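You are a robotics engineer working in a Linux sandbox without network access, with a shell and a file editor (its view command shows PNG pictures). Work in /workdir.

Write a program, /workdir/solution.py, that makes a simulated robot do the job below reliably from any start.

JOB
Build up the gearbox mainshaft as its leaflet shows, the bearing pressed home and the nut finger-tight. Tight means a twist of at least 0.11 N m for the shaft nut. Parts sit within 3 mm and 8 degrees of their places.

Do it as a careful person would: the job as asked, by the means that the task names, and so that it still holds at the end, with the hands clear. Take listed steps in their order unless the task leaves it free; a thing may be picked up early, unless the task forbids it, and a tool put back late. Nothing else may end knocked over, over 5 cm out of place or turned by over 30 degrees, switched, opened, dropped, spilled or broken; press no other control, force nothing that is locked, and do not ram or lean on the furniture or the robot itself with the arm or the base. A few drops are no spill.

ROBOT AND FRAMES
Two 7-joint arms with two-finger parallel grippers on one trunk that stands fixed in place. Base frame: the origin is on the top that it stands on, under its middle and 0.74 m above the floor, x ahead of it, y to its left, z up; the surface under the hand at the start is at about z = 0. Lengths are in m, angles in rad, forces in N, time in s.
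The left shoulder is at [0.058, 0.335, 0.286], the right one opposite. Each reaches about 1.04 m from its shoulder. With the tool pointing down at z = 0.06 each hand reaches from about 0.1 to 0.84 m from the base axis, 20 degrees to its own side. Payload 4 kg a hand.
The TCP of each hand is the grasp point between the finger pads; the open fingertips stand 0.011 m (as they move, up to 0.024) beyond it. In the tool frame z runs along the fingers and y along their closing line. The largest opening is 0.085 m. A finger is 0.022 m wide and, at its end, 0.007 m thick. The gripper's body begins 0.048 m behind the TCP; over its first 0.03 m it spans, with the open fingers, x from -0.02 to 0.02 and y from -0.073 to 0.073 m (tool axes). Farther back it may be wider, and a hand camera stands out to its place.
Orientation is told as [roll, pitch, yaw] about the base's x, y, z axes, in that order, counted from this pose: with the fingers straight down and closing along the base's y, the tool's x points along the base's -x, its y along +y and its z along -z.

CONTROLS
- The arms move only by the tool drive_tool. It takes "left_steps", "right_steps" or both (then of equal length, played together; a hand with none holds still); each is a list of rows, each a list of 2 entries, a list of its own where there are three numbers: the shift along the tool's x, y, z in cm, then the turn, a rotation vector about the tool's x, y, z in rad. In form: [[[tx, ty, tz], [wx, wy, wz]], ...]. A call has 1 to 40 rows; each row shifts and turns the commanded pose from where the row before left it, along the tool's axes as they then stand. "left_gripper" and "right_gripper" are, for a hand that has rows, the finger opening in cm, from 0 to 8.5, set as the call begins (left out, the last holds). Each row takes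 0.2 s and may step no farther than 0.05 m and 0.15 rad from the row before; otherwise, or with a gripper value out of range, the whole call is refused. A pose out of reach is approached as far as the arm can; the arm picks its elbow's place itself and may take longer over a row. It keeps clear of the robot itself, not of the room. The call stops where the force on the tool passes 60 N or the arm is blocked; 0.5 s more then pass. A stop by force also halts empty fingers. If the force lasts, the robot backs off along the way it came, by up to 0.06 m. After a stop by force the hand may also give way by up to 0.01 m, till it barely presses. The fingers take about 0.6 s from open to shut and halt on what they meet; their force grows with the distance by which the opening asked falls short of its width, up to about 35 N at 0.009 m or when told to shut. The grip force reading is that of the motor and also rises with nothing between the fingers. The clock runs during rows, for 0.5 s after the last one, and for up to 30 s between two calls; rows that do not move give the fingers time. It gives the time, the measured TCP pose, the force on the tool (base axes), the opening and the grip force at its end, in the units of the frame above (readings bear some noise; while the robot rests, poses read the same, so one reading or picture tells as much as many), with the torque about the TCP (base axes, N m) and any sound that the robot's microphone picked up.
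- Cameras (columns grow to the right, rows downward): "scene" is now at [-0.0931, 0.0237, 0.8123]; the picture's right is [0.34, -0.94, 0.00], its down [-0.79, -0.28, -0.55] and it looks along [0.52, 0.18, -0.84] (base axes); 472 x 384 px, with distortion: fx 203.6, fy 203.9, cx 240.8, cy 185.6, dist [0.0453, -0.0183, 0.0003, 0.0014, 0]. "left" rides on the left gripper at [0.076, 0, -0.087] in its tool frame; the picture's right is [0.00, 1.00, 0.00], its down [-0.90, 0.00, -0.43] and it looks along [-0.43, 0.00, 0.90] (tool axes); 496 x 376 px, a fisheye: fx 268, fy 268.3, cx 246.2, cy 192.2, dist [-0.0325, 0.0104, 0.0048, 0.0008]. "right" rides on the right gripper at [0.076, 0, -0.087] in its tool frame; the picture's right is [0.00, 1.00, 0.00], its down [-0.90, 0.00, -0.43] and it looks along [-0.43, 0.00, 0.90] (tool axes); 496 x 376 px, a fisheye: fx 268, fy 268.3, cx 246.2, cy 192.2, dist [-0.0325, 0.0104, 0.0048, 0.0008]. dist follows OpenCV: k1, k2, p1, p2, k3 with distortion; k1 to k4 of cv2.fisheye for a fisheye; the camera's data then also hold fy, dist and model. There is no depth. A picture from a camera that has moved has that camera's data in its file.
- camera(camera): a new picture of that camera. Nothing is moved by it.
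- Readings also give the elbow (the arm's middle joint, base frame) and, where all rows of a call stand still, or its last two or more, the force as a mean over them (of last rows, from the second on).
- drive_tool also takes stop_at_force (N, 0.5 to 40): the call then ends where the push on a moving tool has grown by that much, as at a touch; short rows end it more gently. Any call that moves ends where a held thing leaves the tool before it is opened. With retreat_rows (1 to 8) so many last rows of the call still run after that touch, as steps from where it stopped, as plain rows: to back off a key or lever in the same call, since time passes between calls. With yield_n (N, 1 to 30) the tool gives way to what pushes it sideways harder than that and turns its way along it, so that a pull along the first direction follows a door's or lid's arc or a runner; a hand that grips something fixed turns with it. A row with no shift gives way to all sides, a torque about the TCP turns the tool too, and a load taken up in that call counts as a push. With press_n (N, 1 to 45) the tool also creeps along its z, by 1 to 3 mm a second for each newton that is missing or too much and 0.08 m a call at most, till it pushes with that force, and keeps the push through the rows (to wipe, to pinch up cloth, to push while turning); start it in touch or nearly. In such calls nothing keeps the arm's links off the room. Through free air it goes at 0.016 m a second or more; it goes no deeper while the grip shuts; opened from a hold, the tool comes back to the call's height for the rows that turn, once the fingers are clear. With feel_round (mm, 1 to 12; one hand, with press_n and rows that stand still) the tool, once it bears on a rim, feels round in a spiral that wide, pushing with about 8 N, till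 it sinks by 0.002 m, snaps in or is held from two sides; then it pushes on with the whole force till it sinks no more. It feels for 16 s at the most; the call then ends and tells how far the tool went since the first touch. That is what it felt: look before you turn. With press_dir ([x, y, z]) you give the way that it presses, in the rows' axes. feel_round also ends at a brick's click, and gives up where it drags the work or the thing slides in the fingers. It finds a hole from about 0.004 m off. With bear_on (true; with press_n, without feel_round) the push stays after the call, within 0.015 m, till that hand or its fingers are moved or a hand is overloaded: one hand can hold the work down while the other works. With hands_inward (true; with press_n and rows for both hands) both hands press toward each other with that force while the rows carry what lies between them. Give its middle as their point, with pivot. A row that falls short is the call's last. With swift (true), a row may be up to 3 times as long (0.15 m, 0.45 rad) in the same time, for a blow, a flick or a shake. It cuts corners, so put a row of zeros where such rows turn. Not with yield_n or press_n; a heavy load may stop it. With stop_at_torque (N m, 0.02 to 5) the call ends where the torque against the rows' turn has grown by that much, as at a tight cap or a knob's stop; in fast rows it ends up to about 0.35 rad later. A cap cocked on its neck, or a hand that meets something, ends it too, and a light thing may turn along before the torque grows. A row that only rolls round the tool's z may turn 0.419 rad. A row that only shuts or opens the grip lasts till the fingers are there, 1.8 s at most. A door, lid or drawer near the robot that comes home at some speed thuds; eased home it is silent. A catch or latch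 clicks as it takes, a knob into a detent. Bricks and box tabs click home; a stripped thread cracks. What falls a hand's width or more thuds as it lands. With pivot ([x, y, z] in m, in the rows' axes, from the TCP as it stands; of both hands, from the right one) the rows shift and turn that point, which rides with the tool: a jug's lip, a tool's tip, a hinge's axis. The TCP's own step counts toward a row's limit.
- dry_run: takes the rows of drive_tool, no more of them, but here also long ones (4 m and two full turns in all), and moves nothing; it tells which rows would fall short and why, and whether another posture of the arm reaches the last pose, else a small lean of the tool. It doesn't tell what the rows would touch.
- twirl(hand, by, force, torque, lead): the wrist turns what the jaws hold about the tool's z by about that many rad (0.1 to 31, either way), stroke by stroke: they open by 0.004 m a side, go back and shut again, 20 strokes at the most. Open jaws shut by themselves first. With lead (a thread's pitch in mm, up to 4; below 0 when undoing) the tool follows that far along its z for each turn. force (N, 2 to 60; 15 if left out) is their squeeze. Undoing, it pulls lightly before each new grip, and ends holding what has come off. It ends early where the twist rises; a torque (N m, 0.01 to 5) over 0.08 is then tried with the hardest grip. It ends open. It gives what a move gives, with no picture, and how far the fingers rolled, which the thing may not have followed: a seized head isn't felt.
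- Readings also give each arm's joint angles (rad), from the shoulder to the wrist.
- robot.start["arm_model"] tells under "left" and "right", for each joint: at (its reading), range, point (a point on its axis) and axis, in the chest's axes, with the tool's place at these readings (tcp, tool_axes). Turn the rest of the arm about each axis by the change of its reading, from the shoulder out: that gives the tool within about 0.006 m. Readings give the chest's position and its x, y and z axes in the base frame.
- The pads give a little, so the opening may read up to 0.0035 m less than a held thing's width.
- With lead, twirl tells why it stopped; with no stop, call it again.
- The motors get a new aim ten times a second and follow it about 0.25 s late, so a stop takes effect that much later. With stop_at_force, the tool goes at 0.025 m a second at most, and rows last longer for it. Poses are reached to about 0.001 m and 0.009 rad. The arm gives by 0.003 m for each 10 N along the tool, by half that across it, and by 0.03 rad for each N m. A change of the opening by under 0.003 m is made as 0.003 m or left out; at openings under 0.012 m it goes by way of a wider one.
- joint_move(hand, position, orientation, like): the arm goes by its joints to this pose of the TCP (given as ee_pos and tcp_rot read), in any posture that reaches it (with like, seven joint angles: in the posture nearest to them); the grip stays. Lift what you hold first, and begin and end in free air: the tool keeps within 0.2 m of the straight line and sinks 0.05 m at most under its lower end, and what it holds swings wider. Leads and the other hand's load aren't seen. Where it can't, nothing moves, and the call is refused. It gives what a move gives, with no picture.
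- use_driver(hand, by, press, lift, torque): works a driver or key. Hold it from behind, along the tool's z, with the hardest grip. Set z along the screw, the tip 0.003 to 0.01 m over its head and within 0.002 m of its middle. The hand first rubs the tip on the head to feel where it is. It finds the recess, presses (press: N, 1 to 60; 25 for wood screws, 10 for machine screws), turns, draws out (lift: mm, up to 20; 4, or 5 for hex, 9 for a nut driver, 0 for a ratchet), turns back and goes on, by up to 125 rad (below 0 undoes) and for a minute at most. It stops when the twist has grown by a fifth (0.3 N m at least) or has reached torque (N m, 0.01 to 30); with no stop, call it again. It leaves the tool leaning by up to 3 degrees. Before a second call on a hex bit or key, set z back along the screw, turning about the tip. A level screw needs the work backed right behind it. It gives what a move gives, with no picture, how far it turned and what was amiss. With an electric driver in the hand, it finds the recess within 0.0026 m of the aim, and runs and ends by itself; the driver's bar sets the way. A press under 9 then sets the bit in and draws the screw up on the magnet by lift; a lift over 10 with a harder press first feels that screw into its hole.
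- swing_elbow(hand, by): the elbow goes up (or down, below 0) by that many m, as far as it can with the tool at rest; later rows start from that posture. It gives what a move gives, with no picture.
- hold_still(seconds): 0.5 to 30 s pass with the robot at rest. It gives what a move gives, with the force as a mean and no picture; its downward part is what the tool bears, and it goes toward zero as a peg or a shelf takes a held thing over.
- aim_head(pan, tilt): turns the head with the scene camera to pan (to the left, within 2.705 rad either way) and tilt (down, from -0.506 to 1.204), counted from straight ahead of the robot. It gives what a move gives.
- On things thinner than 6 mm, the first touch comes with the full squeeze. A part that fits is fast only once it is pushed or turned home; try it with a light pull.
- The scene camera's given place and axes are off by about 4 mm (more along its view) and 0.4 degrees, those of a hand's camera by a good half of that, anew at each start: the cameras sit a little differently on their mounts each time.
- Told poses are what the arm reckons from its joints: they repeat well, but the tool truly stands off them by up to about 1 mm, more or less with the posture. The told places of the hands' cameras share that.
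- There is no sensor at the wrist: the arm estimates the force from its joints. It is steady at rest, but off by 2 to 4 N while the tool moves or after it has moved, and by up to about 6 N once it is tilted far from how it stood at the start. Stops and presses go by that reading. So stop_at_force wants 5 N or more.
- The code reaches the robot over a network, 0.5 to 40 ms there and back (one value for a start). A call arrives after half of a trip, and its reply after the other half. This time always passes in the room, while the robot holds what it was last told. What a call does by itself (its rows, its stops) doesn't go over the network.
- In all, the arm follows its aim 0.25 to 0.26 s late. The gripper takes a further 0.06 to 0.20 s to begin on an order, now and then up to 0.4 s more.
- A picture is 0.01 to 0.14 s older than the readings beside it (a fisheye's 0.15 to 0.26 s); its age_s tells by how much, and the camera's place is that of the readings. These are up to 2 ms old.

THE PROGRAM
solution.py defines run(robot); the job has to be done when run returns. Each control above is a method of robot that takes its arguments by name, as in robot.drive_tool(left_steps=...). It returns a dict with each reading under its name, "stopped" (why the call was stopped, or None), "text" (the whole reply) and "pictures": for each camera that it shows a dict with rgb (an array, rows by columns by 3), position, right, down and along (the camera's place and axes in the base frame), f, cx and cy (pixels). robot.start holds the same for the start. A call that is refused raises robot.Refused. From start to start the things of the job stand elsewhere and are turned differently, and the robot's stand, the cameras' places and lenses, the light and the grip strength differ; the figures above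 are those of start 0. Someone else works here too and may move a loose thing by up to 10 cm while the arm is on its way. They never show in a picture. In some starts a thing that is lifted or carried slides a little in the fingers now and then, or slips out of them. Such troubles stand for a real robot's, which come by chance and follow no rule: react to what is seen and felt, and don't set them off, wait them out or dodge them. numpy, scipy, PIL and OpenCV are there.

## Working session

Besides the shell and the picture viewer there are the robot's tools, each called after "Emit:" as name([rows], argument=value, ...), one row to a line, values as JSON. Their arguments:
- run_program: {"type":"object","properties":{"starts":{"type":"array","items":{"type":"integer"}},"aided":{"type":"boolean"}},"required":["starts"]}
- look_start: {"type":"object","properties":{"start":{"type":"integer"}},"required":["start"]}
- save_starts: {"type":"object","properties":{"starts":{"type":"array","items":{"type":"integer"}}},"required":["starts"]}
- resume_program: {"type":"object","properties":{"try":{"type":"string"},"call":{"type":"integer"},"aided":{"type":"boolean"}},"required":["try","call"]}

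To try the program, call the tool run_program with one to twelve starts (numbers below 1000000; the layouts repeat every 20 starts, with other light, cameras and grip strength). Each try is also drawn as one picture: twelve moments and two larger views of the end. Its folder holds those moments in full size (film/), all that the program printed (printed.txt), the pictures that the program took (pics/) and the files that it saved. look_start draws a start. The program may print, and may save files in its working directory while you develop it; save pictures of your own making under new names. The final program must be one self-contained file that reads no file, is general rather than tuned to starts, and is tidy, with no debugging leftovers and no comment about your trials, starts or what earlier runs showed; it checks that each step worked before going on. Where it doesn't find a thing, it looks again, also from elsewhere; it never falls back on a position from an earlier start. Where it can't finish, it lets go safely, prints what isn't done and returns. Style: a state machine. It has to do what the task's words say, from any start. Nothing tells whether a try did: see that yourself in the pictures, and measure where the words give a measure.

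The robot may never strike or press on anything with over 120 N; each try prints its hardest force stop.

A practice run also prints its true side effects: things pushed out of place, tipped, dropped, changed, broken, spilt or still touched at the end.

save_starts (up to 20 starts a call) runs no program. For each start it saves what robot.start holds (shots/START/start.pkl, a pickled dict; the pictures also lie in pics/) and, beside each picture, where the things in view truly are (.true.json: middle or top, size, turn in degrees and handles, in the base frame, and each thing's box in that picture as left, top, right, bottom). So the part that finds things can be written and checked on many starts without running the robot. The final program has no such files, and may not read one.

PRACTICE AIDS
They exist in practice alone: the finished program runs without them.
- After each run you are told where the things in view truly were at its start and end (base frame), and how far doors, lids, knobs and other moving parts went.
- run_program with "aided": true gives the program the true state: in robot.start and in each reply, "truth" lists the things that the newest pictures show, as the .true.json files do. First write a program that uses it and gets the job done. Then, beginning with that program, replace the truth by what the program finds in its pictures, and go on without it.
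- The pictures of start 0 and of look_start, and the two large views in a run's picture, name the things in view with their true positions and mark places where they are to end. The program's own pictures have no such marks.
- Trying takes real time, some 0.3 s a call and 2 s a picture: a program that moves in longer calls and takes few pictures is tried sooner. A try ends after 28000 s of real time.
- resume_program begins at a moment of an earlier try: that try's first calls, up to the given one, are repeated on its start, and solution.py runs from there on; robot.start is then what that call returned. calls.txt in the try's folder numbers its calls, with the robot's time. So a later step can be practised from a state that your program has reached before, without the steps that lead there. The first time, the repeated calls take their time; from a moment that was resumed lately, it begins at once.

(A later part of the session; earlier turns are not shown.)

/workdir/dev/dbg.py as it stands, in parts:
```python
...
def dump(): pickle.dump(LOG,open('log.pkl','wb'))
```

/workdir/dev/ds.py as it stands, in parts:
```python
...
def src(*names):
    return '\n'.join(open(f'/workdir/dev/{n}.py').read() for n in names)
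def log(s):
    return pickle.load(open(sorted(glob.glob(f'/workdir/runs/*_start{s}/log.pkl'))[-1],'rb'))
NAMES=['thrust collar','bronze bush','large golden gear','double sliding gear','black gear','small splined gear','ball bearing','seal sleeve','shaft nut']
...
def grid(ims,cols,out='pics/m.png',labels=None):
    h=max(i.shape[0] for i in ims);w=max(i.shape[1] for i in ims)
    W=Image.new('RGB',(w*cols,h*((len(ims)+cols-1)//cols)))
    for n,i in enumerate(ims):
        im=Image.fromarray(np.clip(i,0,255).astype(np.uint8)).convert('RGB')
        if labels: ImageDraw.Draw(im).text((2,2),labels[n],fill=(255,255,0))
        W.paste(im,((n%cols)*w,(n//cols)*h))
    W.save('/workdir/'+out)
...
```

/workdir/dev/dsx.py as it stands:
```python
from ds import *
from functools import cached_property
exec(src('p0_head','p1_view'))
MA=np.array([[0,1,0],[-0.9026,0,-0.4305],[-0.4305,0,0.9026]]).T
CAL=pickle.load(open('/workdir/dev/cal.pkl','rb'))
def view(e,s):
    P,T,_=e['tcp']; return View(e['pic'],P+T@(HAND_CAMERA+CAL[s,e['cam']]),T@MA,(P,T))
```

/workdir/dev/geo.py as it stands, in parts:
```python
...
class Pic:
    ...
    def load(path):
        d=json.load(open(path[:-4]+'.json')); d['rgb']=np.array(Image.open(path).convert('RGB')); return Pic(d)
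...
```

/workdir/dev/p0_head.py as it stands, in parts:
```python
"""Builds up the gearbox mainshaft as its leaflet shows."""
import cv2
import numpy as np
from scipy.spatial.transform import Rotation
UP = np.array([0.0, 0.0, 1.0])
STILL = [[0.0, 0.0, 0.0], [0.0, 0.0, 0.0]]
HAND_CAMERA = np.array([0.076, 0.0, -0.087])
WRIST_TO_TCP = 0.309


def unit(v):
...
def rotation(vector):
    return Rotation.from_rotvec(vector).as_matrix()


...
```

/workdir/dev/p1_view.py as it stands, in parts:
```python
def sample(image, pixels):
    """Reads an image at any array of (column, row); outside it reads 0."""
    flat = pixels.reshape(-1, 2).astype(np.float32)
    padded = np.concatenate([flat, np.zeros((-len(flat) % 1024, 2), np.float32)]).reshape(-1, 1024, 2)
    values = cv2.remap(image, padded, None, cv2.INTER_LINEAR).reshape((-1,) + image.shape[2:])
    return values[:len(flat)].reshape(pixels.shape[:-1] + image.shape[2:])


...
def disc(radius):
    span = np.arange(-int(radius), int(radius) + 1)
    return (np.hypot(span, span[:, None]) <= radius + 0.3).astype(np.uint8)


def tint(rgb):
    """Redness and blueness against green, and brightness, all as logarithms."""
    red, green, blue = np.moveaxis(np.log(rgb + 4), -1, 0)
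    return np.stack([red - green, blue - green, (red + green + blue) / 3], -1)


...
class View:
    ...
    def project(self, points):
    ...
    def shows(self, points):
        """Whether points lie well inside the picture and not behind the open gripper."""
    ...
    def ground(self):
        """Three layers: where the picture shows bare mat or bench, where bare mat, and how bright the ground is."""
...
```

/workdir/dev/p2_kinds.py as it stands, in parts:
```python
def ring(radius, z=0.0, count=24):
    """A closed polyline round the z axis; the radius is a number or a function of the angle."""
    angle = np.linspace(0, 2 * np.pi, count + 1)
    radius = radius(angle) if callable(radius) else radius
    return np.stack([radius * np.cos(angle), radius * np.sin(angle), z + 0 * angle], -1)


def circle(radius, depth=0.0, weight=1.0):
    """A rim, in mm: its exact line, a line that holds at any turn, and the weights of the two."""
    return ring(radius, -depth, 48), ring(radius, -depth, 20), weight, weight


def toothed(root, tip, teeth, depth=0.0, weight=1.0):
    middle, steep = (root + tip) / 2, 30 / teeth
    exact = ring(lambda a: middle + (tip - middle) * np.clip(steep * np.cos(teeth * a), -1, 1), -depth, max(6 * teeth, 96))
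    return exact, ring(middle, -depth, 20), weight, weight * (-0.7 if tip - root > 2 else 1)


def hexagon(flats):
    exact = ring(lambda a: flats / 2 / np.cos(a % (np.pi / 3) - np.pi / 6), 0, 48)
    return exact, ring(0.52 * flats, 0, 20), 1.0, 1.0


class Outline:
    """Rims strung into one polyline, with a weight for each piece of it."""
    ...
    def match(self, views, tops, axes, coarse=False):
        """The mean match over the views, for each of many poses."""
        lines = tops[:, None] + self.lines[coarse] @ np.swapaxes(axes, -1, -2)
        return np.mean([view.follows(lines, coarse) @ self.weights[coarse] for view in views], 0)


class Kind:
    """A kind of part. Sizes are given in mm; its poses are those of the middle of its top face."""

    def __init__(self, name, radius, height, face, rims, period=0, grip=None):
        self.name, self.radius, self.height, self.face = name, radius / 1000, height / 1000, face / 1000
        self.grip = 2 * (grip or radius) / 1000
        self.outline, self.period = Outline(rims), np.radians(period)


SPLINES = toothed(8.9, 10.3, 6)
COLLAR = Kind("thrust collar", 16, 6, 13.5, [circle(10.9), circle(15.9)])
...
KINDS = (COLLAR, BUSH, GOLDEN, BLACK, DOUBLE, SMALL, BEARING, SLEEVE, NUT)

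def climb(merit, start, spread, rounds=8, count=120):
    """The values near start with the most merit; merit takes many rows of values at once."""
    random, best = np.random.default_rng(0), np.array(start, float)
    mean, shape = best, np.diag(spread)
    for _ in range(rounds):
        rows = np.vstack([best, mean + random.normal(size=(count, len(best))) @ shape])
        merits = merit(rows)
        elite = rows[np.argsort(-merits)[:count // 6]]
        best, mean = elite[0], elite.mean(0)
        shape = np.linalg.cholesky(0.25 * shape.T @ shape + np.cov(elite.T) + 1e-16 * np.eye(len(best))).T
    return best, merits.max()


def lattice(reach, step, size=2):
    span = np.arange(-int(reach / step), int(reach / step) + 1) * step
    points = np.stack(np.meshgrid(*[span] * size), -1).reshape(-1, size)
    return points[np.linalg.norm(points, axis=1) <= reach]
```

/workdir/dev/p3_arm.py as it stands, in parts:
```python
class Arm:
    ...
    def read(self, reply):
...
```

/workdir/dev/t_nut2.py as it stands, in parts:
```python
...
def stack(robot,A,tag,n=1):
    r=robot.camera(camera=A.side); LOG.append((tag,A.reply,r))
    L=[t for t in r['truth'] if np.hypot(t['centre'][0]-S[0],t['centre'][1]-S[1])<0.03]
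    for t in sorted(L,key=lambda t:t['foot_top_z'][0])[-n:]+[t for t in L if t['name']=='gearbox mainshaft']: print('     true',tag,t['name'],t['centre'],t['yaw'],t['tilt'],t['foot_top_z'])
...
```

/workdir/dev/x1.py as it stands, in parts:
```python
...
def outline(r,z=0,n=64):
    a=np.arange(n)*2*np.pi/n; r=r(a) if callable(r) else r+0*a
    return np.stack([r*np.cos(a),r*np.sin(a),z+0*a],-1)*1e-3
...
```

View /workdir/start0/pics/000_scene.png

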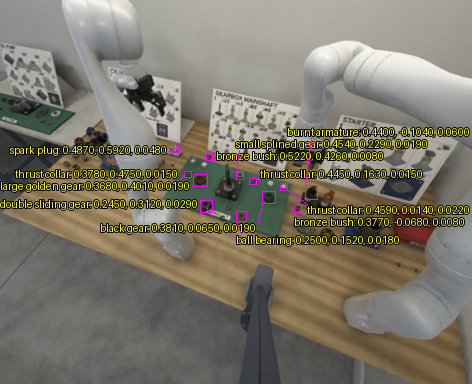

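```bash
cd /workdir/dev; cat > z1.py <<'E'
from dsx import *
import sys
s=int(sys.argv[1])
L=log(s); E=[e for e in L if e['tag']=='survey']
grid([e['pic']['rgb'] for e in E],4)
for t in {(t['name'],tuple(t['centre'])):t for e in E for t in e['truth']}.values(): print(t['name'],t['centre'],t.get('size'),t['foot_top_z'],t['yaw'],t['tilt'])
E
python3 z1.py 41
```

```text
thrust collar [0.36, 0.485, 0.022] [0.032, 0.032, 0.006] [0.019, 0.025] -90.0 0
bronze bush [0.149, 0.363, 0.02] [0.026, 0.026, 0.015] [0.012, 0.027] 39.0 0
large golden gear [0.25, 0.41, 0.019] [0.059, 0.057, 0.014] [0.012, 0.026] -118.0 0
thrust collar [0.36, 0.423, 0.022] [0.032, 0.032, 0.006] [0.019, 0.025] -90.0 0
double sliding gear [0.094, 0.43, 0.02] [0.05, 0.05, 0.034] [-0.003, 0.043] -2.0 14
thrust collar [0.308, 0.122, 0.015] [0.032, 0.032, 0.006] [0.012, 0.018] -119.0 0
bronze bush [0.126, 0.183, 0.02] [0.026, 0.026, 0.015] [0.012, 0.027] 77.0 0
black gear [0.159, 0.073, 0.019] [0.052, 0.05, 0.014] [0.012, 0.026] 131.0 0
small splined gear [0.279, 0.057, 0.019] [0.038, 0.038, 0.014] [0.012, 0.026] 155.0 0
thrust collar [0.36, 0.015, 0.022] [0.032, 0.032, 0.006] [0.019, 0.025] -90.0 0
seal sleeve [0.336, 0.34, 0.017] [0.023, 0.023, 0.01] [0.012, 0.022] 161.0 0
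ball bearing [0.145, 0.292, 0.018] [0.042, 0.042, 0.011] [0.012, 0.023] -167.0 0
shaft nut [0.533, 0.027, 0.006] [0.025, 0.022, 0.011] [0.0, 0.011] -117.0 0
end cover [0.195, -0.11, 0.014] [0.097, 0.058, 0.027] [0.0, 0.027] -90.0 0
burnt armature [0.34, -0.104, 0.06] [0.04, 0.04, 0.108] [0.006, 0.114] -90.0 0
brush plate [0.195, -0.205, 0.006] [0.057, 0.056, 0.012] [0.0, 0.012] -90.0 0
new armature [0.34, -0.176, 0.06] [0.04, 0.04, 0.108] [0.006, 0.114] -90.0 0
armature stand [0.34, -0.14, 0.015] [0.128, 0.062, 0.03] [0.0, 0.03] -90.0 0
mainshaft leaflet [0.515, 0.293, 0.133] [0.42, 0.193, 0.265] [0.0, 0.265] -90.0 0
gearbox mainshaft [0.265, 0.25, 0.104] [0.104, 0.104, 0.184] [0.012, 0.196] -90.0 0
starter case [0.255, -0.335, 0.071] [0.128, 0.104, 0.141] [0.0, 0.141] -90.0 0
carrier nut [0.255, 0.58, 0.006] [0.016, 0.016, 0.011] [0.0, 0.011] -90.0 0
spark plug [0.387, 0.592, 0.048] [0.018, 0.016, 0.073] [0.011, 0.084] -90.0 0
dowel pin [0.387, 0.63, 0.021] [0.01, 0.01, 0.024] [0.009, 0.033] -90.0 0
dowel pin [0.387, 0.668, 0.021] [0.01, 0.01, 0.024] [0.009, 0.033] -90.0 0
carrier nut [0.2, 0.58, 0.006] [0.016, 0.016, 0.011] [0.0, 0.011] -90.0 0
carrier nut [0.14, 0.63, 0.006] [0.016, 0.016, 0.011] [0.0, 0.011] -90.0 0
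```

View /workdir/pics/m.png

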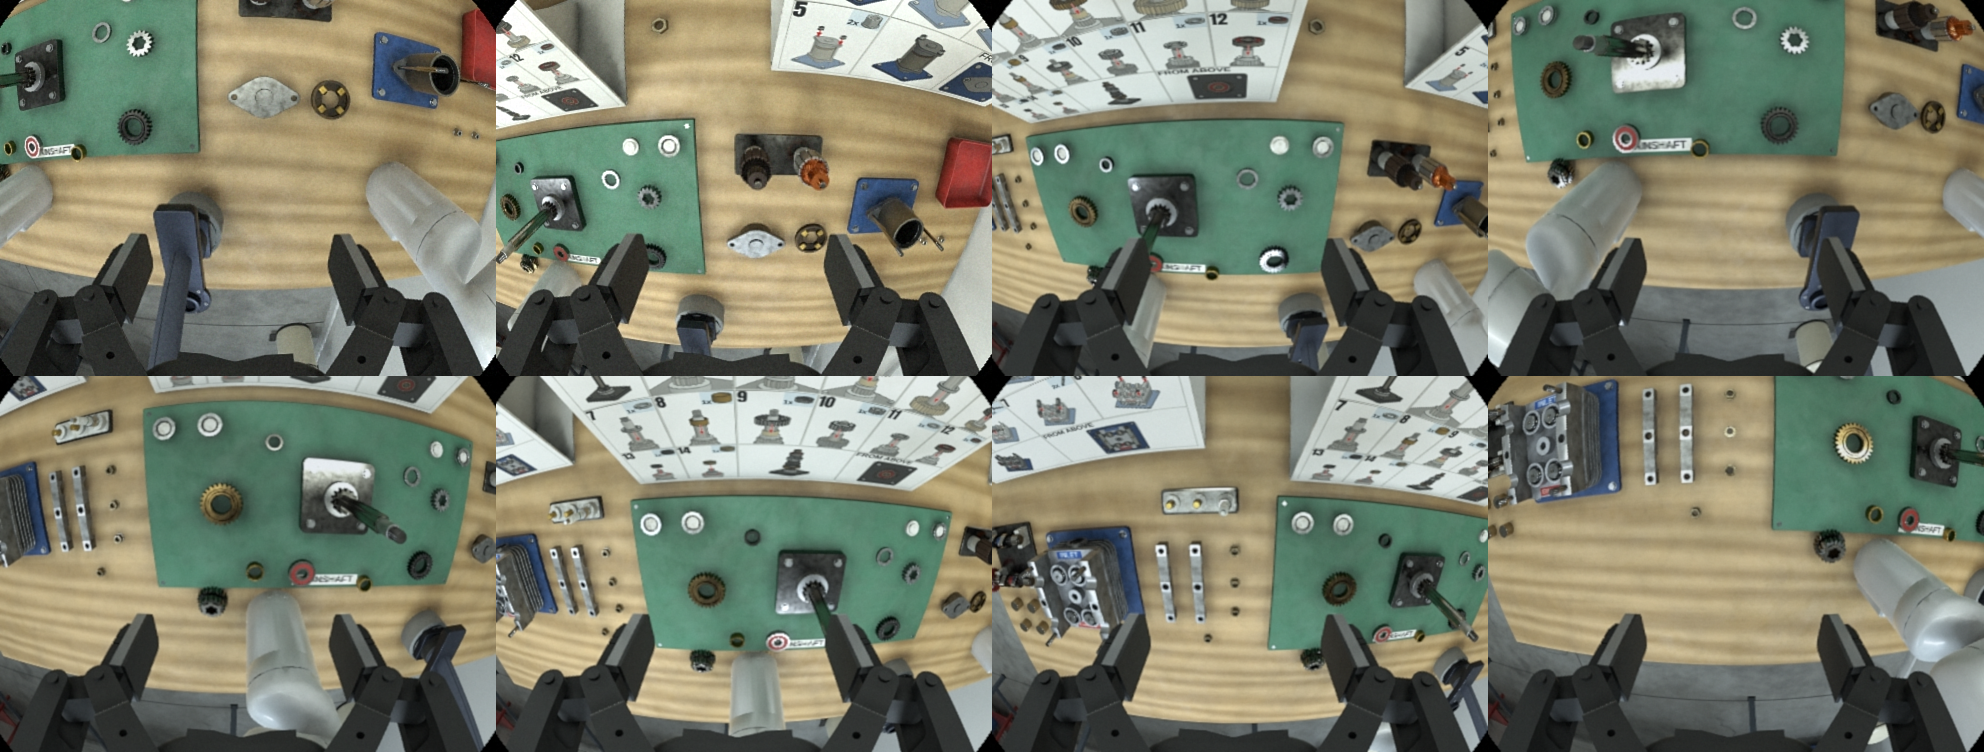

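```bash
cd /workdir/dev; python3 - <<'E'
import re
s=open('p0_head.py').read()
s=s.replace('import cv2\n','from functools import cached_property\n\nimport cv2\n',1).replace('STILL = [[0.0, 0.0, 0.0], [0.0, 0.0, 0.0]]\n','')
open('p0_head.py','w').write(s)
s=open('p2_kinds.py').read()
a=s.index('SPLINES ='); b=s.index('KINDS =')
s=s[:a]+'''SPLINES = toothed(8.8, 10.3, 6)
COLLAR = Kind("thrust collar", 16, 6, 13.5, [circle(10.8), circle(16)])
BUSH = Kind("bronze bush", 13, 15, 11.7, [circle(10.5), circle(12.85), circle(13, 15, 0.4)])
GOLDEN = Kind("large golden gear", 29, 14, 19, [circle(13.4), circle(21.8, 0, 0.6), toothed(25.6, 29.5, 27)], 360 / 27)
BLACK = Kind("black gear", 26, 14, 16, [circle(13.3, 1), circle(17.8, 0, 0.4), circle(19.2, 0, 0.4),
                                        toothed(22.4, 26.2, 24)], 15)
DOUBLE = Kind("double sliding gear", 25, 34, 12.4, [SPLINES, toothed(14.4, 17.6, 6, 1, 0.5), toothed(17.5, 21.5, 18, 4),
                                                    toothed(21, 25, 22, 18, 0.5)], 180, grip=20.5)
SMALL = Kind("small splined gear", 19, 14, 13, [SPLINES, toothed(15.3, 19.3, 16)], 180)
BEARING = Kind("ball bearing", 21, 11, 14.3, [circle(7.7), circle(10.9), circle(17.6), circle(21.1)])
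SLEEVE = Kind("seal sleeve", 11.5, 10, 9.6, [circle(7.9), circle(11.5), circle(11.5, 10, 0.4)])
NUT = Kind("shaft nut", 12, 11, 8.8, [circle(6.3), hexagon(21.6)], 60, grip=11)
'''+s[b:]
open('p2_kinds.py','w').write(s)
E
cat > z2.py <<'E'
from dsx import *
exec(src('p2_kinds'))
ims=[];lab=[]
for s in range(40,60):
    L=log(s); E=[e for e in L if e['tag']=='survey']; V=[view(e,s) for e in E]
    c=np.mean([v.tool[0] for v in V],0)
    step=0.002
    G=np.stack(np.meshgrid(np.arange(0,0.74,step),c[1]+np.arange(-0.62,0.62,step),[0.012],indexing='ij'),-1)[:,:,0]
    seen=np.array([v.shows(G) for v in V]); lay=np.array([sample(v.ground,v.project(G)) for v in V])*seen[...,None]
    bare=lay[...,0].max(0); mat=(lay[...,1].max(0)>0.5)&((lay[...,0]-lay[...,1]).max(0)<0.5)
    n,l,st,_=cv2.connectedComponentsWithStats(cv2.morphologyEx(mat.astype(np.uint8),cv2.MORPH_OPEN,disc(3)))
    pts=G[l==1+st[1:,4].argmax()][:,:2].astype(np.float32)
    r=cv2.minAreaRect(pts*1000)
    sh=[t for e in E for t in e['truth'] if t['name']=='gearbox mainshaft'][0]
    print(s,np.round(r[0],1),np.round(r[1],1),round(r[2],1),sh['centre'],sh['yaw'])
    im=np.dstack([bare*200,bare*200+mat*55,bare*200*(1-mat)+(seen.sum(0)==0)*150]).astype(np.uint8)
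    for e in E:
        for t in e['truth']:
            if t['name'] in NAMES: cv2.circle(im,(int((t['centre'][1]-G[0,0,1])/step),int(t['centre'][0]/step)),2,(255,0,0),-1)
    ims.append(im[::-1,::-1]);lab.append(str(s))
grid(ims[:9],3,labels=lab[:9])
E
python3 z2.py
```

```text
40 [357.9 247.5] [538.4 278.4] 89.7 [0.365, 0.25, 0.104] -90.0
41 [255.  250.6] [278. 536.] -0.0 [0.265, 0.25, 0.104] -90.0
42 [356.    0.7] [276. 538.] -0.0 [0.365, 0.0, 0.104] -90.0
43 [305.   49.7] [278. 538.] 0.0 [0.315, 0.05, 0.104] -90.0
44 [256.  300.7] [539.5 279.1] 89.6 [0.265, 0.3, 0.104] -90.0
45 [256.  302.7] [540. 280.] 90.0 [0.265, 0.3, 0.104] -90.0
46 [307.  199.8] [538. 278.] 90.0 [0.315, 0.2, 0.104] -90.0
47 [306.   50.2] [280. 538.] -0.0 [0.315, 0.05, 0.104] -90.0
48 [255.  -1.] [540. 278.] 90.0 [0.265, 0.0, 0.104] -90.0
49 [254. 250.] [538. 280.] 90.0 [0.265, 0.25, 0.104] -90.0
50 [356.7 250.9] [279.4 538.7] 0.2 [0.365, 0.25, 0.104] -90.0
51 [306. 251.] [280. 536.] -0.0 [0.315, 0.25, 0.104] -90.0
52 [356.  250.5] [538. 280.] 90.0 [0.365, 0.25, 0.104] -90.0
53 [307.  250.1] [278. 538.] -0.0 [0.315, 0.25, 0.104] -90.0
54 [257.  251.9] [538. 278.] 90.0 [0.265, 0.25, 0.104] -90.0
55 [305.  401.1] [278. 538.] 0.0 [0.315, 0.4, 0.104] -90.0
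56 [255.  250.1] [278. 538.] 0.0 [0.265, 0.25, 0.104] -90.0
57 [306.  352.5] [280. 538.] 0.0 [0.315, 0.35, 0.104] -90.0
58 [355.    0.6] [278. 538.] -0.0 [0.365, 0.0, 0.104] -90.0
59 [306.  49.] [276. 538.] -0.0 [0.315, 0.05, 0.104] -90.0
```

View /workdir/pics/m.png

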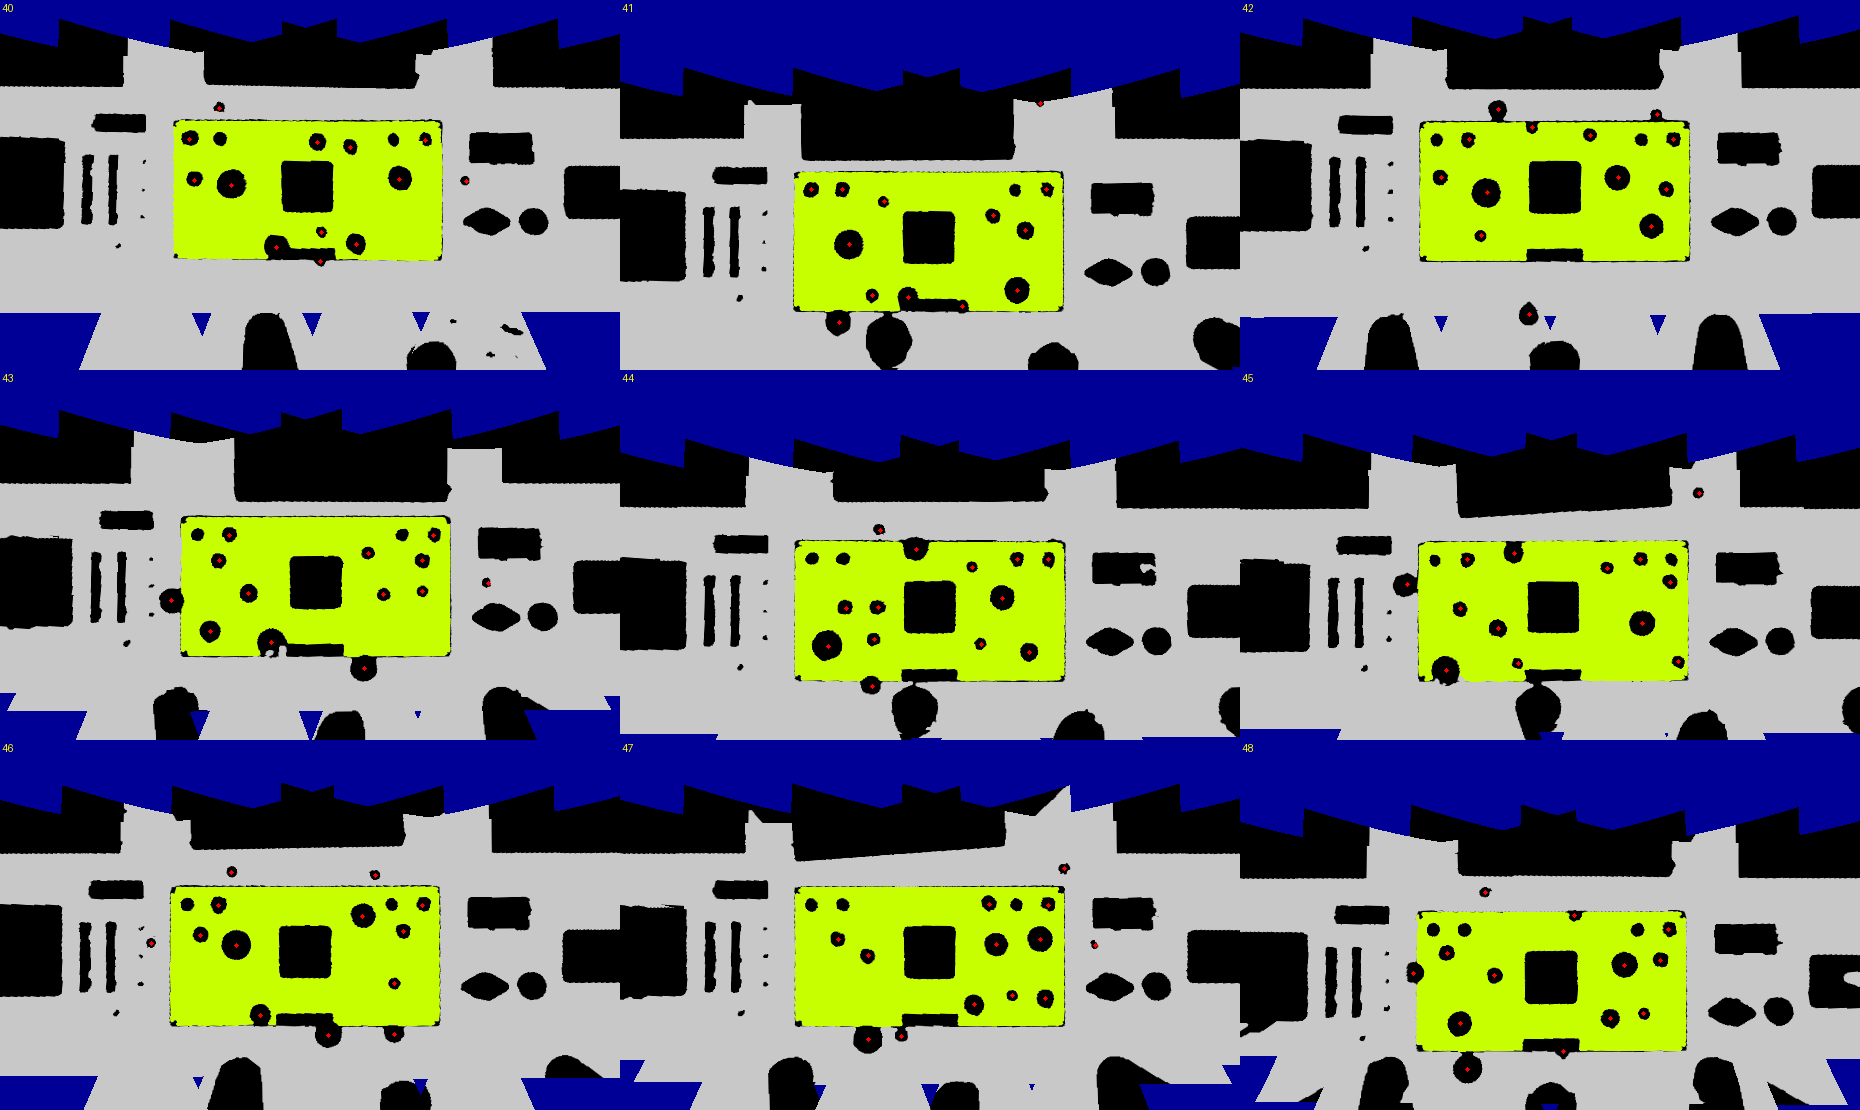

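```bash
cd /workdir/dev; cat > p4_find.py <<'E'
class Bench:
    """What a survey shows from above: the mat, and where things stand."""
    STEP = 0.002

    def __init__(self, views):
        self.views = views
        middle = np.mean([view.origin[1] for view in views])
        self.cells = np.stack(np.meshgrid(np.arange(0, 0.8, self.STEP), middle + np.arange(-0.62, 0.62, self.STEP),
                                          MAT_TOP, indexing="ij"), -1)[:, :, 0]
        seen = np.array([view.shows(self.cells) for view in views])
        bare, mat = np.moveaxis([sample(view.ground, view.project(self.cells)) for view in views], -1, 0)[:2] * seen
        self.clutter = (1 - (bare.max(0) + bare.sum(0) / np.maximum(seen.sum(0), 1)) / 2).astype(np.float32)
        green = np.uint8((mat.max(0) > 0.5) & ((bare - mat).max(0) < 0.5))
        count, labels, sizes, _ = cv2.connectedComponentsWithStats(cv2.morphologyEx(green, cv2.MORPH_OPEN, disc(3)))
        points = self.cells[labels == 1 + sizes[1:, cv2.CC_STAT_AREA].argmax()]
        centre, size, turn = cv2.minAreaRect(np.float32(1000 * points[:, :2]))
        self.mat_centre, self.mat_half = np.r_[centre, 0] / 1000, np.array(size) / 2000 + 0.001
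        self.mat_axes = rotation(UP * np.radians(turn))

    def off_mat(self, points):
        """How far points lie outside the mat's edge; below 0 on the mat."""
        return (np.abs(((points - self.mat_centre) @ self.mat_axes)[..., :2]) - self.mat_half).max(-1)

    def floor(self, points):
        return np.where(self.off_mat(points) < 0, MAT_TOP, 0.0)

    def blobs(self, radius, count=16):
        """The places that look most like a free-standing round thing of this radius."""
        inner, outer = (np.float32(disc(r / self.STEP)) for r in (radius, radius + 0.008))
        body, both = (cv2.filter2D(self.clutter, -1, kernel) for kernel in (inner, outer))
        score = body / inner.sum() - (both - body) / (outer.sum() - inner.sum())
        peaks = (score == cv2.dilate(score, disc(6))) & (score > 0.15)
        return self.cells[peaks][np.argsort(-score[peaks])[:count]]


def pose_axes(values):
    """Axes from rows of lean about x, lean about y and turn."""
    return rotation(values * [1, 1, 0]) @ rotation(values * UP)


class Sighting:
    """The pose of a part that fits some views best, searched for round a place."""

    def __init__(self, kind, views, bench, place, reach):
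        self.kind, self.views, self.bench = kind, views, bench
        leans = [(0.0, 0.0)] + [(tilt * np.cos(a), tilt * np.sin(a)) for tilt in (0.25, 0.5, 0.75, np.pi / 2)
                                for a in np.arange(12) * np.pi / 6 if tilt < 1 or kind.radius < kind.height]
        step = np.mean([np.linalg.norm(view.origin - place) for view in views]) / 130
        spots = place[:2] + lattice(reach, step)
        starts = []
        for lift, lean in [(lift, leans[0]) for lift in kind.lifts] + [(0.0, lean) for lean in leans[1:]]:
            rows = np.c_[spots, np.tile([lift, *lean, 0.0], (len(spots), 1))]
            rows[:, :2] += kind.height / 2 * rotation([*lean, 0.0])[:2, 2]
            rows[:, 2] += self.resting(rows)
            merits = self.merits(rows, True)
            starts.append((merits.max(), rows[merits.argmax()]))
        flat, leaning = starts[:len(kind.lifts)], sorted(starts[len(kind.lifts):], key=lambda s: -s[0])[:2]
        fits = [self.refine(row, step) for _, row in flat + leaning]
        self.fits = fits
        self.values, self.merit = max(fits, key=lambda fit: fit[1] - 0.06 * fit[0][3:5].any())
        self.top, self.axes = self.values[:3], pose_axes(self.values[3:])

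    def resting(self, rows):
        """The height of the top face's middle if the part's lowest point is on the ground."""
        kind, axis = self.kind, rotation(rows[:, 3:] * [1, 1, 0])[:, :, 2]
        sine = np.linalg.norm(axis[:, :2], axis=1)
        lowest = rows[:, :3] - kind.height * axis + kind.radius * axis * axis[:, 2:] / (sine[:, None] + 1e-9)
        return self.bench.floor(lowest) + kind.radius * sine + kind.height * axis[:, 2]

    def merits(self, rows, coarse):
        return self.kind.outline.match(self.views, rows[:, :3], pose_axes(rows[:, 3:]), coarse)

    def refine(self, row, step):
        lean = 0.08 * row[3:5].any()
        spread = np.array([step / 2, step / 2, 0.002 if lean else 0.0005, lean, lean, 0.0])
        row, _ = climb(lambda rows: self.merits(rows, True), row, spread, 5)
        if self.kind.period:
            turns = np.arange(0, self.kind.period, self.kind.period / 6 if self.kind.period < 0.3 else 0.04)
            rows = row + np.outer(turns, [0, 0, 0, 0, 0, 1])
            row, spread[5] = rows[self.merits(rows, False).argmax()], 0.04
        return climb(lambda rows: self.merits(rows, False), row, spread / 2)


E
python3 - <<'E'
s=open('/workdir/dev/p2_kinds.py').read()
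s=s.replace("rims, period=0, grip=None):","rims, period=0, grip=None, lifts=(0.0,)):").replace("self.outline, self.period = Outline(rims), np.radians(period)","self.outline, self.period, self.lifts = Outline(rims), np.radians(period), lifts")
s=s.replace("[circle(10.8), circle(16)])","[circle(10.8), circle(16)], lifts=(0.0, 0.007))")
a=s.index("def climb"); b=s.index("def lattice")
s=s[:a]+'''def climb(merit, start, spread, rounds=8, count=90):
    """The values near start with the most merit; merit takes many rows of values at once."""
    random, free = np.random.default_rng(0), np.array(spread) > 0
    best = np.array(start, float)
    mean, shape = best[free], np.diag(np.array(spread)[free])
    for _ in range(rounds):
        rows = np.tile(best, (count, 1))
        rows[1:, free] = mean + random.normal(size=(count - 1, len(mean))) @ shape
        merits = merit(rows)
        elite = rows[np.argsort(-merits)[:count // 6]]
        best, mean = elite[0], elite[:, free].mean(0)
        shape = np.linalg.cholesky(0.25 * shape.T @ shape + np.cov(elite[:, free].T)).T
    return best, merits.max()


'''+s[b:]
open('/workdir/dev/p2_kinds.py','w').write(s)
s=open('/workdir/dev/p0_head.py').read()
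s=s.replace("WRIST_TO_TCP = 0.309\n","WRIST_TO_TCP = 0.309\nMAT_TOP = 0.012\n")
open('/workdir/dev/p0_head.py','w').write(s)
E
cat > z3.py <<'E'
from dsx import *
exec(src('p2_kinds','p4_find'))
import time,sys
from multiprocessing import Pool
cv2.setNumThreads(1)
def job(s):
    L=log(s); E=[e for e in L if e['tag']=='survey']; V=[view(e,s) for e in E]; B=Bench(V)
    T=list({(t['name'],tuple(t['centre'])):t for e in E for t in e['truth']}.values()); out=[]
    for k in KINDS:
        for rank,p in enumerate(B.blobs(k.radius)):
            W=sorted([v for v in V if v.shows(p)],key=lambda v:np.linalg.norm(v.origin-p))[:3]
            if not W: continue
            S=Sighting(k,W,B,p,0.008); c=S.top-k.height/2*S.axes[:,2]
            t=min(T,key=lambda t:np.linalg.norm(np.array(t['centre'])[:2]-p[:2]))
            if np.linalg.norm(np.array(t['centre'])[:2]-p[:2])>0.012: t=None
            out.append(dict(s=s,kind=k.name,rank=rank,p=p,values=S.values,merit=S.merit,c=c,t=t,nv=len(W)))
    return out,T
if __name__=='__main__':
    t0=time.time()
    with Pool(2) as P: R=P.map(job,range(40,60))
    pickle.dump(R,open('surv.pkl','wb')); print(time.time()-t0)
E
export OMP_NUM_THREADS=1 OPENBLAS_NUM_THREADS=1; python3 z3.py
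cat > z4.py <<'E'
from ds import *
R=pickle.load(open('surv.pkl','rb'))
for n in NAMES:
    good=[];bad=[];msgs=[]
    for out,T in R:
        O=sorted([o for o in out if o['kind']==n],key=lambda o:-o['merit']); TT=[t for t in T if t['name']==n]
        for t in TT:
            m=[(i,o) for i,o in enumerate(O) if o['t'] is t]
            if not m: msgs.append(f"   s{out[0]['s']} missed {t['centre']}"); continue
            i,o=m[0]; good.append(o['merit']); nb=sum(1 for q in O[:i] if not(q['t'] and q['t']['name']==n))
            err=np.linalg.norm(o['c']-t['centre']); tl=np.degrees(np.linalg.norm(o['values'][3:5]))
            if nb or err>0.003 or abs(tl-t['tilt'])>7: msgs.append(f"   s{o['s']} blob{o['rank']} behind {nb} m={o['merit']:.2f} err={err*1e3:.1f} tilt {tl:.0f}/{t['tilt']} nv{o['nv']} {[(q['t'] and q['t']['name'][-8:],round(float(q['merit']),2)) for q in O[:i] if not(q['t'] and q['t']['name']==n)][:2]}")
    print(n,np.percentile(good,[0,10,50]).round(2)); print('\n'.join(msgs[:14]),len(msgs))
E
python3 z4.py
```

```text
202.80589866638184
thrust collar [0.63 0.73 0.96]
   s40 blob1 behind 0 m=0.89 err=5.7 tilt 0/0 nv3 []
   s40 blob0 behind 0 m=1.09 err=4.9 tilt 0/0 nv3 []
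   s40 blob2 behind 0 m=0.87 err=3.5 tilt 0/0 nv3 []
   s40 blob9 behind 0 m=0.70 err=2.1 tilt 14/0 nv3 []
   s41 blob6 behind 3 m=0.70 err=2.0 tilt 0/0 nv3 [(None, 0.88), (None, 0.78)]
   s42 blob2 behind 2 m=0.80 err=1.8 tilt 0/0 nv3 [(' bearing', 0.93), (None, 0.93)]
   s42 blob3 behind 3 m=0.70 err=1.1 tilt 0/0 nv3 [(' bearing', 0.93), (None, 0.93)]
   s43 blob4 behind 0 m=0.77 err=2.4 tilt 15/0 nv3 []
   s44 blob4 behind 1 m=0.80 err=2.8 tilt 0/0 nv3 [(None, 0.84)]
   s44 blob6 behind 1 m=0.73 err=2.9 tilt 13/0 nv3 [(None, 0.84)]
   s45 blob4 behind 1 m=0.73 err=1.8 tilt 0/0 nv3 [('nze bush', 0.74)]
   s45 blob0 behind 1 m=0.68 err=2.2 tilt 0/0 nv3 [('nze bush', 0.74)]
   s46 blob4 behind 1 m=0.75 err=2.3 tilt 14/0 nv3 [(None, 0.78)]
   s49 blob2 behind 1 m=0.83 err=1.0 tilt 0/0 nv3 [(None, 0.94)] 28
bronze bush [0.47 0.63 0.74]
   s40 blob10 behind 2 m=0.73 err=4.2 tilt 0/0 nv3 [(None, 0.78), (None, 0.74)]
   s40 blob14 behind 6 m=0.57 err=3.6 tilt 0/0 nv3 [(None, 0.78), (None, 0.74)]
   s41 blob1 behind 3 m=0.66 err=3.5 tilt 0/0 nv3 [(None, 1.02), (None, 0.88)]
   s41 blob11 behind 3 m=0.70 err=1.8 tilt 0/0 nv3 [(None, 1.02), (None, 0.88)]
   s42 blob7 behind 2 m=0.81 err=1.8 tilt 0/0 nv3 [(None, 1.19), (None, 1.18)]
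   s42 blob1 behind 4 m=0.75 err=1.6 tilt 0/0 nv3 [(None, 1.19), (None, 1.18)]
   s43 blob2 behind 2 m=0.87 err=0.6 tilt 0/0 nv3 [(None, 1.22), (None, 1.16)]
   s43 blob4 behind 3 m=0.80 err=1.5 tilt 0/0 nv3 [(None, 1.22), (None, 1.16)]
   s44 blob8 behind 5 m=0.64 err=2.7 tilt 0/0 nv3 [(None, 1.05), (None, 0.84)]
   s44 blob2 behind 2 m=0.75 err=3.7 tilt 0/0 nv3 [(None, 1.05), (None, 0.84)]
   s45 blob1 behind 4 m=0.76 err=1.6 tilt 0/0 nv3 [(None, 0.86), (None, 0.79)]
   s45 blob8 behind 1 m=0.83 err=1.7 tilt 0/0 nv3 [(None, 0.86)]
   s46 blob13 behind 2 m=0.77 err=1.7 tilt 0/0 nv3 [(None, 1.03), (None, 0.88)]
   s46 blob8 behind 4 m=0.67 err=2.5 tilt 0/0 nv3 [(None, 1.03), (None, 0.88)] 40
large golden gear [0.26 0.42 0.54]
   s40 blob1 behind 0 m=0.52 err=5.0 tilt 0/0 nv3 []
   s41 blob1 behind 2 m=0.58 err=0.6 tilt 0/0 nv3 [(None, 0.67), (None, 0.67)]
   s43 blob3 behind 2 m=0.48 err=0.5 tilt 0/0 nv3 [(None, 0.62), (None, 0.55)]
   s44 blob1 behind 2 m=0.49 err=1.9 tilt 0/0 nv3 [(None, 0.5), (None, 0.49)]
   s45 blob1 behind 2 m=0.46 err=0.9 tilt 0/0 nv3 [(None, 0.5), (None, 0.48)]
   s47 blob1 behind 4 m=0.31 err=11.5 tilt 0/13 nv3 [(None, 0.82), (None, 0.52)]
   s48 blob2 behind 2 m=0.45 err=3.2 tilt 0/0 nv2 [(None, 0.53), (None, 0.47)]
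   s49 blob2 behind 1 m=0.47 err=2.0 tilt 0/0 nv3 [('sh plate', 0.51)]
   s50 blob1 behind 1 m=0.67 err=2.0 tilt 0/0 nv3 [(None, 0.76)]
   s51 missed [0.305, 0.559, 0.013]
   s52 blob2 behind 5 m=0.26 err=7.1 tilt 22/17 nv3 [(None, 0.49), (None, 0.39)]
   s53 blob1 behind 2 m=0.54 err=1.0 tilt 0/0 nv3 [(None, 0.72), (None, 0.56)]
   s54 blob1 behind 1 m=0.58 err=2.4 tilt 0/0 nv3 [(None, 0.73)]
   s55 blob8 behind 1 m=0.49 err=0.7 tilt 0/0 nv3 [('sh plate', 0.54)] 17
double sliding gear [0.26 0.38 0.44]
   s40 blob2 behind 1 m=0.45 err=3.9 tilt 0/0 nv3 [('sh plate', 0.45)]
   s41 blob1 behind 1 m=0.41 err=0.8 tilt 17/14 nv3 [('owel pin', 0.42)]
   s44 blob1 behind 2 m=0.48 err=1.1 tilt 0/0 nv3 [('ark plug', 0.6), (None, 0.49)]
   s45 blob1 behind 2 m=0.37 err=2.1 tilt 26/26 nv3 [('ark plug', 0.46), (None, 0.38)]
   s46 blob0 behind 1 m=0.46 err=1.4 tilt 0/0 nv3 [('ark plug', 0.53)]
   s49 blob8 behind 2 m=0.39 err=0.9 tilt 0/0 nv3 [(None, 0.69), (None, 0.49)]
   s50 blob1 behind 1 m=0.50 err=1.1 tilt 11/13 nv3 [('owel pin', 0.51)]
   s51 blob1 behind 1 m=0.42 err=1.3 tilt 0/0 nv3 [('ark plug', 0.42)]
   s52 blob0 behind 1 m=0.38 err=1.5 tilt 0/0 nv3 [('ark plug', 0.41)]
   s55 blob6 behind 6 m=0.26 err=2.9 tilt 15/26 nv3 [('owel pin', 0.5), ('ark plug', 0.46)]
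   s57 blob0 behind 2 m=0.44 err=1.9 tilt 0/0 nv3 [('owel pin', 0.54), ('nze bush', 0.47)]
   s58 blob1 behind 1 m=0.42 err=1.3 tilt 16/13 nv3 [('owel pin', 0.48)]
   s59 blob0 behind 1 m=0.48 err=0.5 tilt 0/0 nv3 [('owel pin', 0.52)] 13
black gear [0.29 0.32 0.5 ]
   s40 blob0 behind 4 m=0.37 err=3.4 tilt 0/0 nv3 [('sh plate', 0.51), ('den gear', 0.41)]
   s41 blob0 behind 1 m=0.47 err=1.6 tilt 0/0 nv3 [('sh plate', 0.52)]
   s43 blob1 behind 6 m=0.31 err=7.6 tilt 0/15 nv3 [(None, 0.58), (None, 0.45)]
   s44 blob0 behind 1 m=0.52 err=2.7 tilt 0/0 nv3 [(None, 0.56)]
   s46 blob3 behind 9 m=0.34 err=2.9 tilt 22/17 nv3 [(None, 0.52), ('t collar', 0.42)]
   s49 blob0 behind 1 m=0.55 err=1.3 tilt 0/0 nv3 [('sh plate', 0.57)]
   s50 blob0 behind 0 m=0.55 err=3.4 tilt 0/0 nv2 []
   s51 blob0 behind 9 m=0.37 err=2.0 tilt 0/0 nv3 [(None, 0.55), ('t collar', 0.4)]
   s52 blob0 behind 2 m=0.38 err=1.2 tilt 0/0 nv3 [(None, 0.56), ('t collar', 0.4)]
   s53 blob0 behind 1 m=0.49 err=1.2 tilt 0/0 nv3 [('sh plate', 0.52)]
   s54 blob4 behind 6 m=0.29 err=4.8 tilt 16/0 nv3 [('sh plate', 0.51), ('den gear', 0.43)]
   s56 blob0 behind 2 m=0.50 err=0.8 tilt 0/0 nv3 [(None, 0.62), (None, 0.53)]
   s57 blob0 behind 6 m=0.33 err=10.8 tilt 48/17 nv3 [(None, 0.56), (None, 0.53)]
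   s59 blob1 behind 9 m=0.32 err=8.0 tilt 14/0 nv3 [(None, 0.52), (None, 0.51)] 14
small splined gear [0.42 0.55 0.74]
   s40 blob2 behind 0 m=0.74 err=3.1 tilt 0/0 nv3 [] 1
ball bearing [0.59 0.61 0.75]
   s40 blob0 behind 0 m=0.66 err=4.0 tilt 0/0 nv3 []
   s54 blob0 behind 1 m=0.78 err=1.5 tilt 0/0 nv3 [(None, 0.82)]
   s55 blob0 behind 1 m=0.96 err=0.6 tilt 0/0 nv3 [(None, 1.0)] 3
seal sleeve [0.46 0.54 0.72]
   s40 missed [0.217, 0.224, 0.017]
   s41 blob0 behind 1 m=0.91 err=0.6 tilt 0/0 nv3 [('t collar', 0.91)]
   s42 blob0 behind 2 m=0.73 err=1.3 tilt 0/0 nv3 [(None, 0.84), ('t collar', 0.73)]
   s44 blob0 behind 6 m=0.64 err=0.8 tilt 0/0 nv3 [(None, 0.83), (None, 0.68)]
   s45 blob0 behind 3 m=0.69 err=2.0 tilt 0/0 nv2 [('nze bush', 0.7), ('nze bush', 0.7)]
   s47 blob0 behind 2 m=0.69 err=2.3 tilt 0/0 nv3 [('haft nut', 0.73), ('t collar', 0.72)]
   s49 blob0 behind 1 m=0.81 err=1.6 tilt 0/0 nv3 [('t collar', 0.82)]
   s50 blob8 behind 3 m=0.72 err=0.8 tilt 27/0 nv3 [(None, 0.85), (None, 0.81)]
   s51 blob1 behind 2 m=0.73 err=1.7 tilt 0/0 nv3 [('t collar', 0.75), ('nze bush', 0.75)]
   s52 blob0 behind 4 m=0.54 err=1.0 tilt 0/0 nv3 [('nze bush', 0.71), ('t collar', 0.7)]
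   s53 blob1 behind 3 m=0.66 err=0.6 tilt 0/0 nv3 [('nze bush', 0.75), ('nze bush', 0.74)]
   s54 blob2 behind 1 m=0.87 err=2.0 tilt 0/0 nv3 [(None, 0.87)]
   s56 blob3 behind 4 m=0.64 err=1.8 tilt 0/0 nv3 [('nze bush', 0.77), ('t collar', 0.71)]
   s57 blob2 behind 5 m=0.53 err=2.5 tilt 57/44 nv3 [('t collar', 0.72), ('nze bush', 0.69)] 16
shaft nut [0.61 0.7  0.94]
   s40 blob2 behind 0 m=0.94 err=3.2 tilt 0/0 nv3 []
   s41 missed [0.533, 0.027, 0.006]
   s51 blob8 behind 1 m=0.61 err=2.1 tilt 0/0 nv3 [(None, 0.61)] 3
```

```bash
cd /workdir/dev; cat > z5.py <<'E'
from dsx import *
exec(src('p2_kinds','p4_find'))
R=pickle.load(open('surv.pkl','rb'))
D={}
ims=[];lab=[]
for out,T in R:
    s=out[0]['s']; L=log(s); V=[view(e,s) for e in L if e['tag']=='survey']
    for k in KINDS:
        for o in out:
            if o['kind']!=k.name: continue
            ok=o['t'] and o['t']['name']==k.name
            key=k.name if ok else 'peg' if (k is BUSH and not o['t'] and o['merit']>0.9) else None
            if not key: continue
            P=o['values'][:3]+ring(k.face)@pose_axes(o['values'][3:]).T
            W=sorted([v for v in V if v.shows(o['p'])],key=lambda v:np.linalg.norm(v.origin-o['p']))[:3]
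            c=[]
            for v in W:
                t=tint(sample(v.rgb,v.project(P)).mean(0)); t[2]-=sample(v.ground,v.project(P))[:,2].mean(); c.append(t)
            D.setdefault(key,[]).append(np.mean(c,0))
    v=V[3]; m=v.ground[...,1]>0.5; D.setdefault('mat',[]).append(tint(v.rgb[m].mean(0))); m=v.ground[...,0]-v.ground[...,1]>0.5; D.setdefault('wood',[]).append(tint(v.rgb[m].mean(0)))
for n,c in D.items(): print(f'{n:22s}',len(c),*np.percentile(c,[0,10,50,90,100],axis=0).T.round(2))
out=R[0][0]
for o in out:
    if o['t'] and o['t']['name']==o['kind']: print(o['kind'][-8:],((o['c']-o['t']['centre'])*1e3).round(1),end='; ')
print(CAL[40,'left'],CAL[40,'right'])
E
python3 z5.py
```

```text
thrust collar          80 [-0.08 -0.06 -0.03 -0.01  0.05] [-0.13 -0.09 -0.05 -0.02 -0.01] [0.06 0.19 0.42 0.64 0.72]
bronze bush            36 [-0.02 -0.01  0.08  0.21  0.23] [-0.56 -0.52 -0.45 -0.38 -0.3 ] [-0.56 -0.36 -0.14  0.13  0.32]
large golden gear      19 [0.1  0.11 0.16 0.2  0.23] [-0.46 -0.43 -0.39 -0.29 -0.27] [-0.96 -0.69 -0.15  0.1   0.28]
black gear             20 [-0.05 -0.03  0.02  0.06  0.11] [-0.19 -0.14 -0.1  -0.06 -0.03] [-1.11 -0.75 -0.37 -0.14  0.36]
double sliding gear    20 [-0.02  0.    0.04  0.08  0.1 ] [-0.21 -0.16 -0.12 -0.06 -0.05] [-0.44 -0.32 -0.13  0.13  0.45]
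small splined gear     20 [-0.05 -0.04  0.    0.01  0.03] [-0.09 -0.07 -0.04 -0.02 -0.  ] [-0.14  0.18  0.42  0.58  0.8 ]
ball bearing           20 [0.55 0.58 0.68 0.8  0.82] [-0.19 -0.15 -0.1  -0.06 -0.05] [-0.59 -0.51 -0.15 -0.07 -0.01]
shaft nut              19 [-0.02 -0.    0.03  0.08  0.11] [-0.29 -0.23 -0.19 -0.13 -0.08] [-0.45 -0.04  0.34  0.48  0.56]
mat                    20 [-0.38 -0.37 -0.32 -0.28 -0.23] [-0.26 -0.24 -0.2  -0.17 -0.16] [4.57 4.61 4.73 4.85 4.98]
wood                   20 [0.1  0.12 0.16 0.2  0.23] [-0.39 -0.36 -0.32 -0.29 -0.27] [4.83 4.87 5.03 5.14 5.22]
peg                    22 [-0.14 -0.13 -0.1   0.04  0.06] [-0.15 -0.13 -0.11 -0.08 -0.07] [-0.33 -0.11  0.22  0.33  0.42]
seal sleeve            19 [-0.18 -0.12 -0.08  0.12  0.16] [-0.29 -0.23 -0.15 -0.08 -0.05] [-0.99 -0.78 -0.32  0.1   0.21]
t collar [ 4.4 -1.3 -1.9]; t collar [ 2.3 -2.1 -4.7]; t collar [ 2.3 -1.   2.5]; t collar [0.9 1.8 0.7]; nze bush [ 2.4 -2.3 -2.5]; nze bush [ 0.   1.1 -3.5]; den gear [ 3.9 -1.2 -2.9]; ack gear [-0.2 -1.2  3.2]; ing gear [ 2.3 -1.2 -2.9]; ned gear [ 2.  -1.   2.2];  bearing [ 3.5 -1.5 -1.2]; haft nut [ 2.8 -1.4 -0.7]; [-0.0011 -0.0021 -0.003 ] [-0.0032 -0.0004 -0.001 ]
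```

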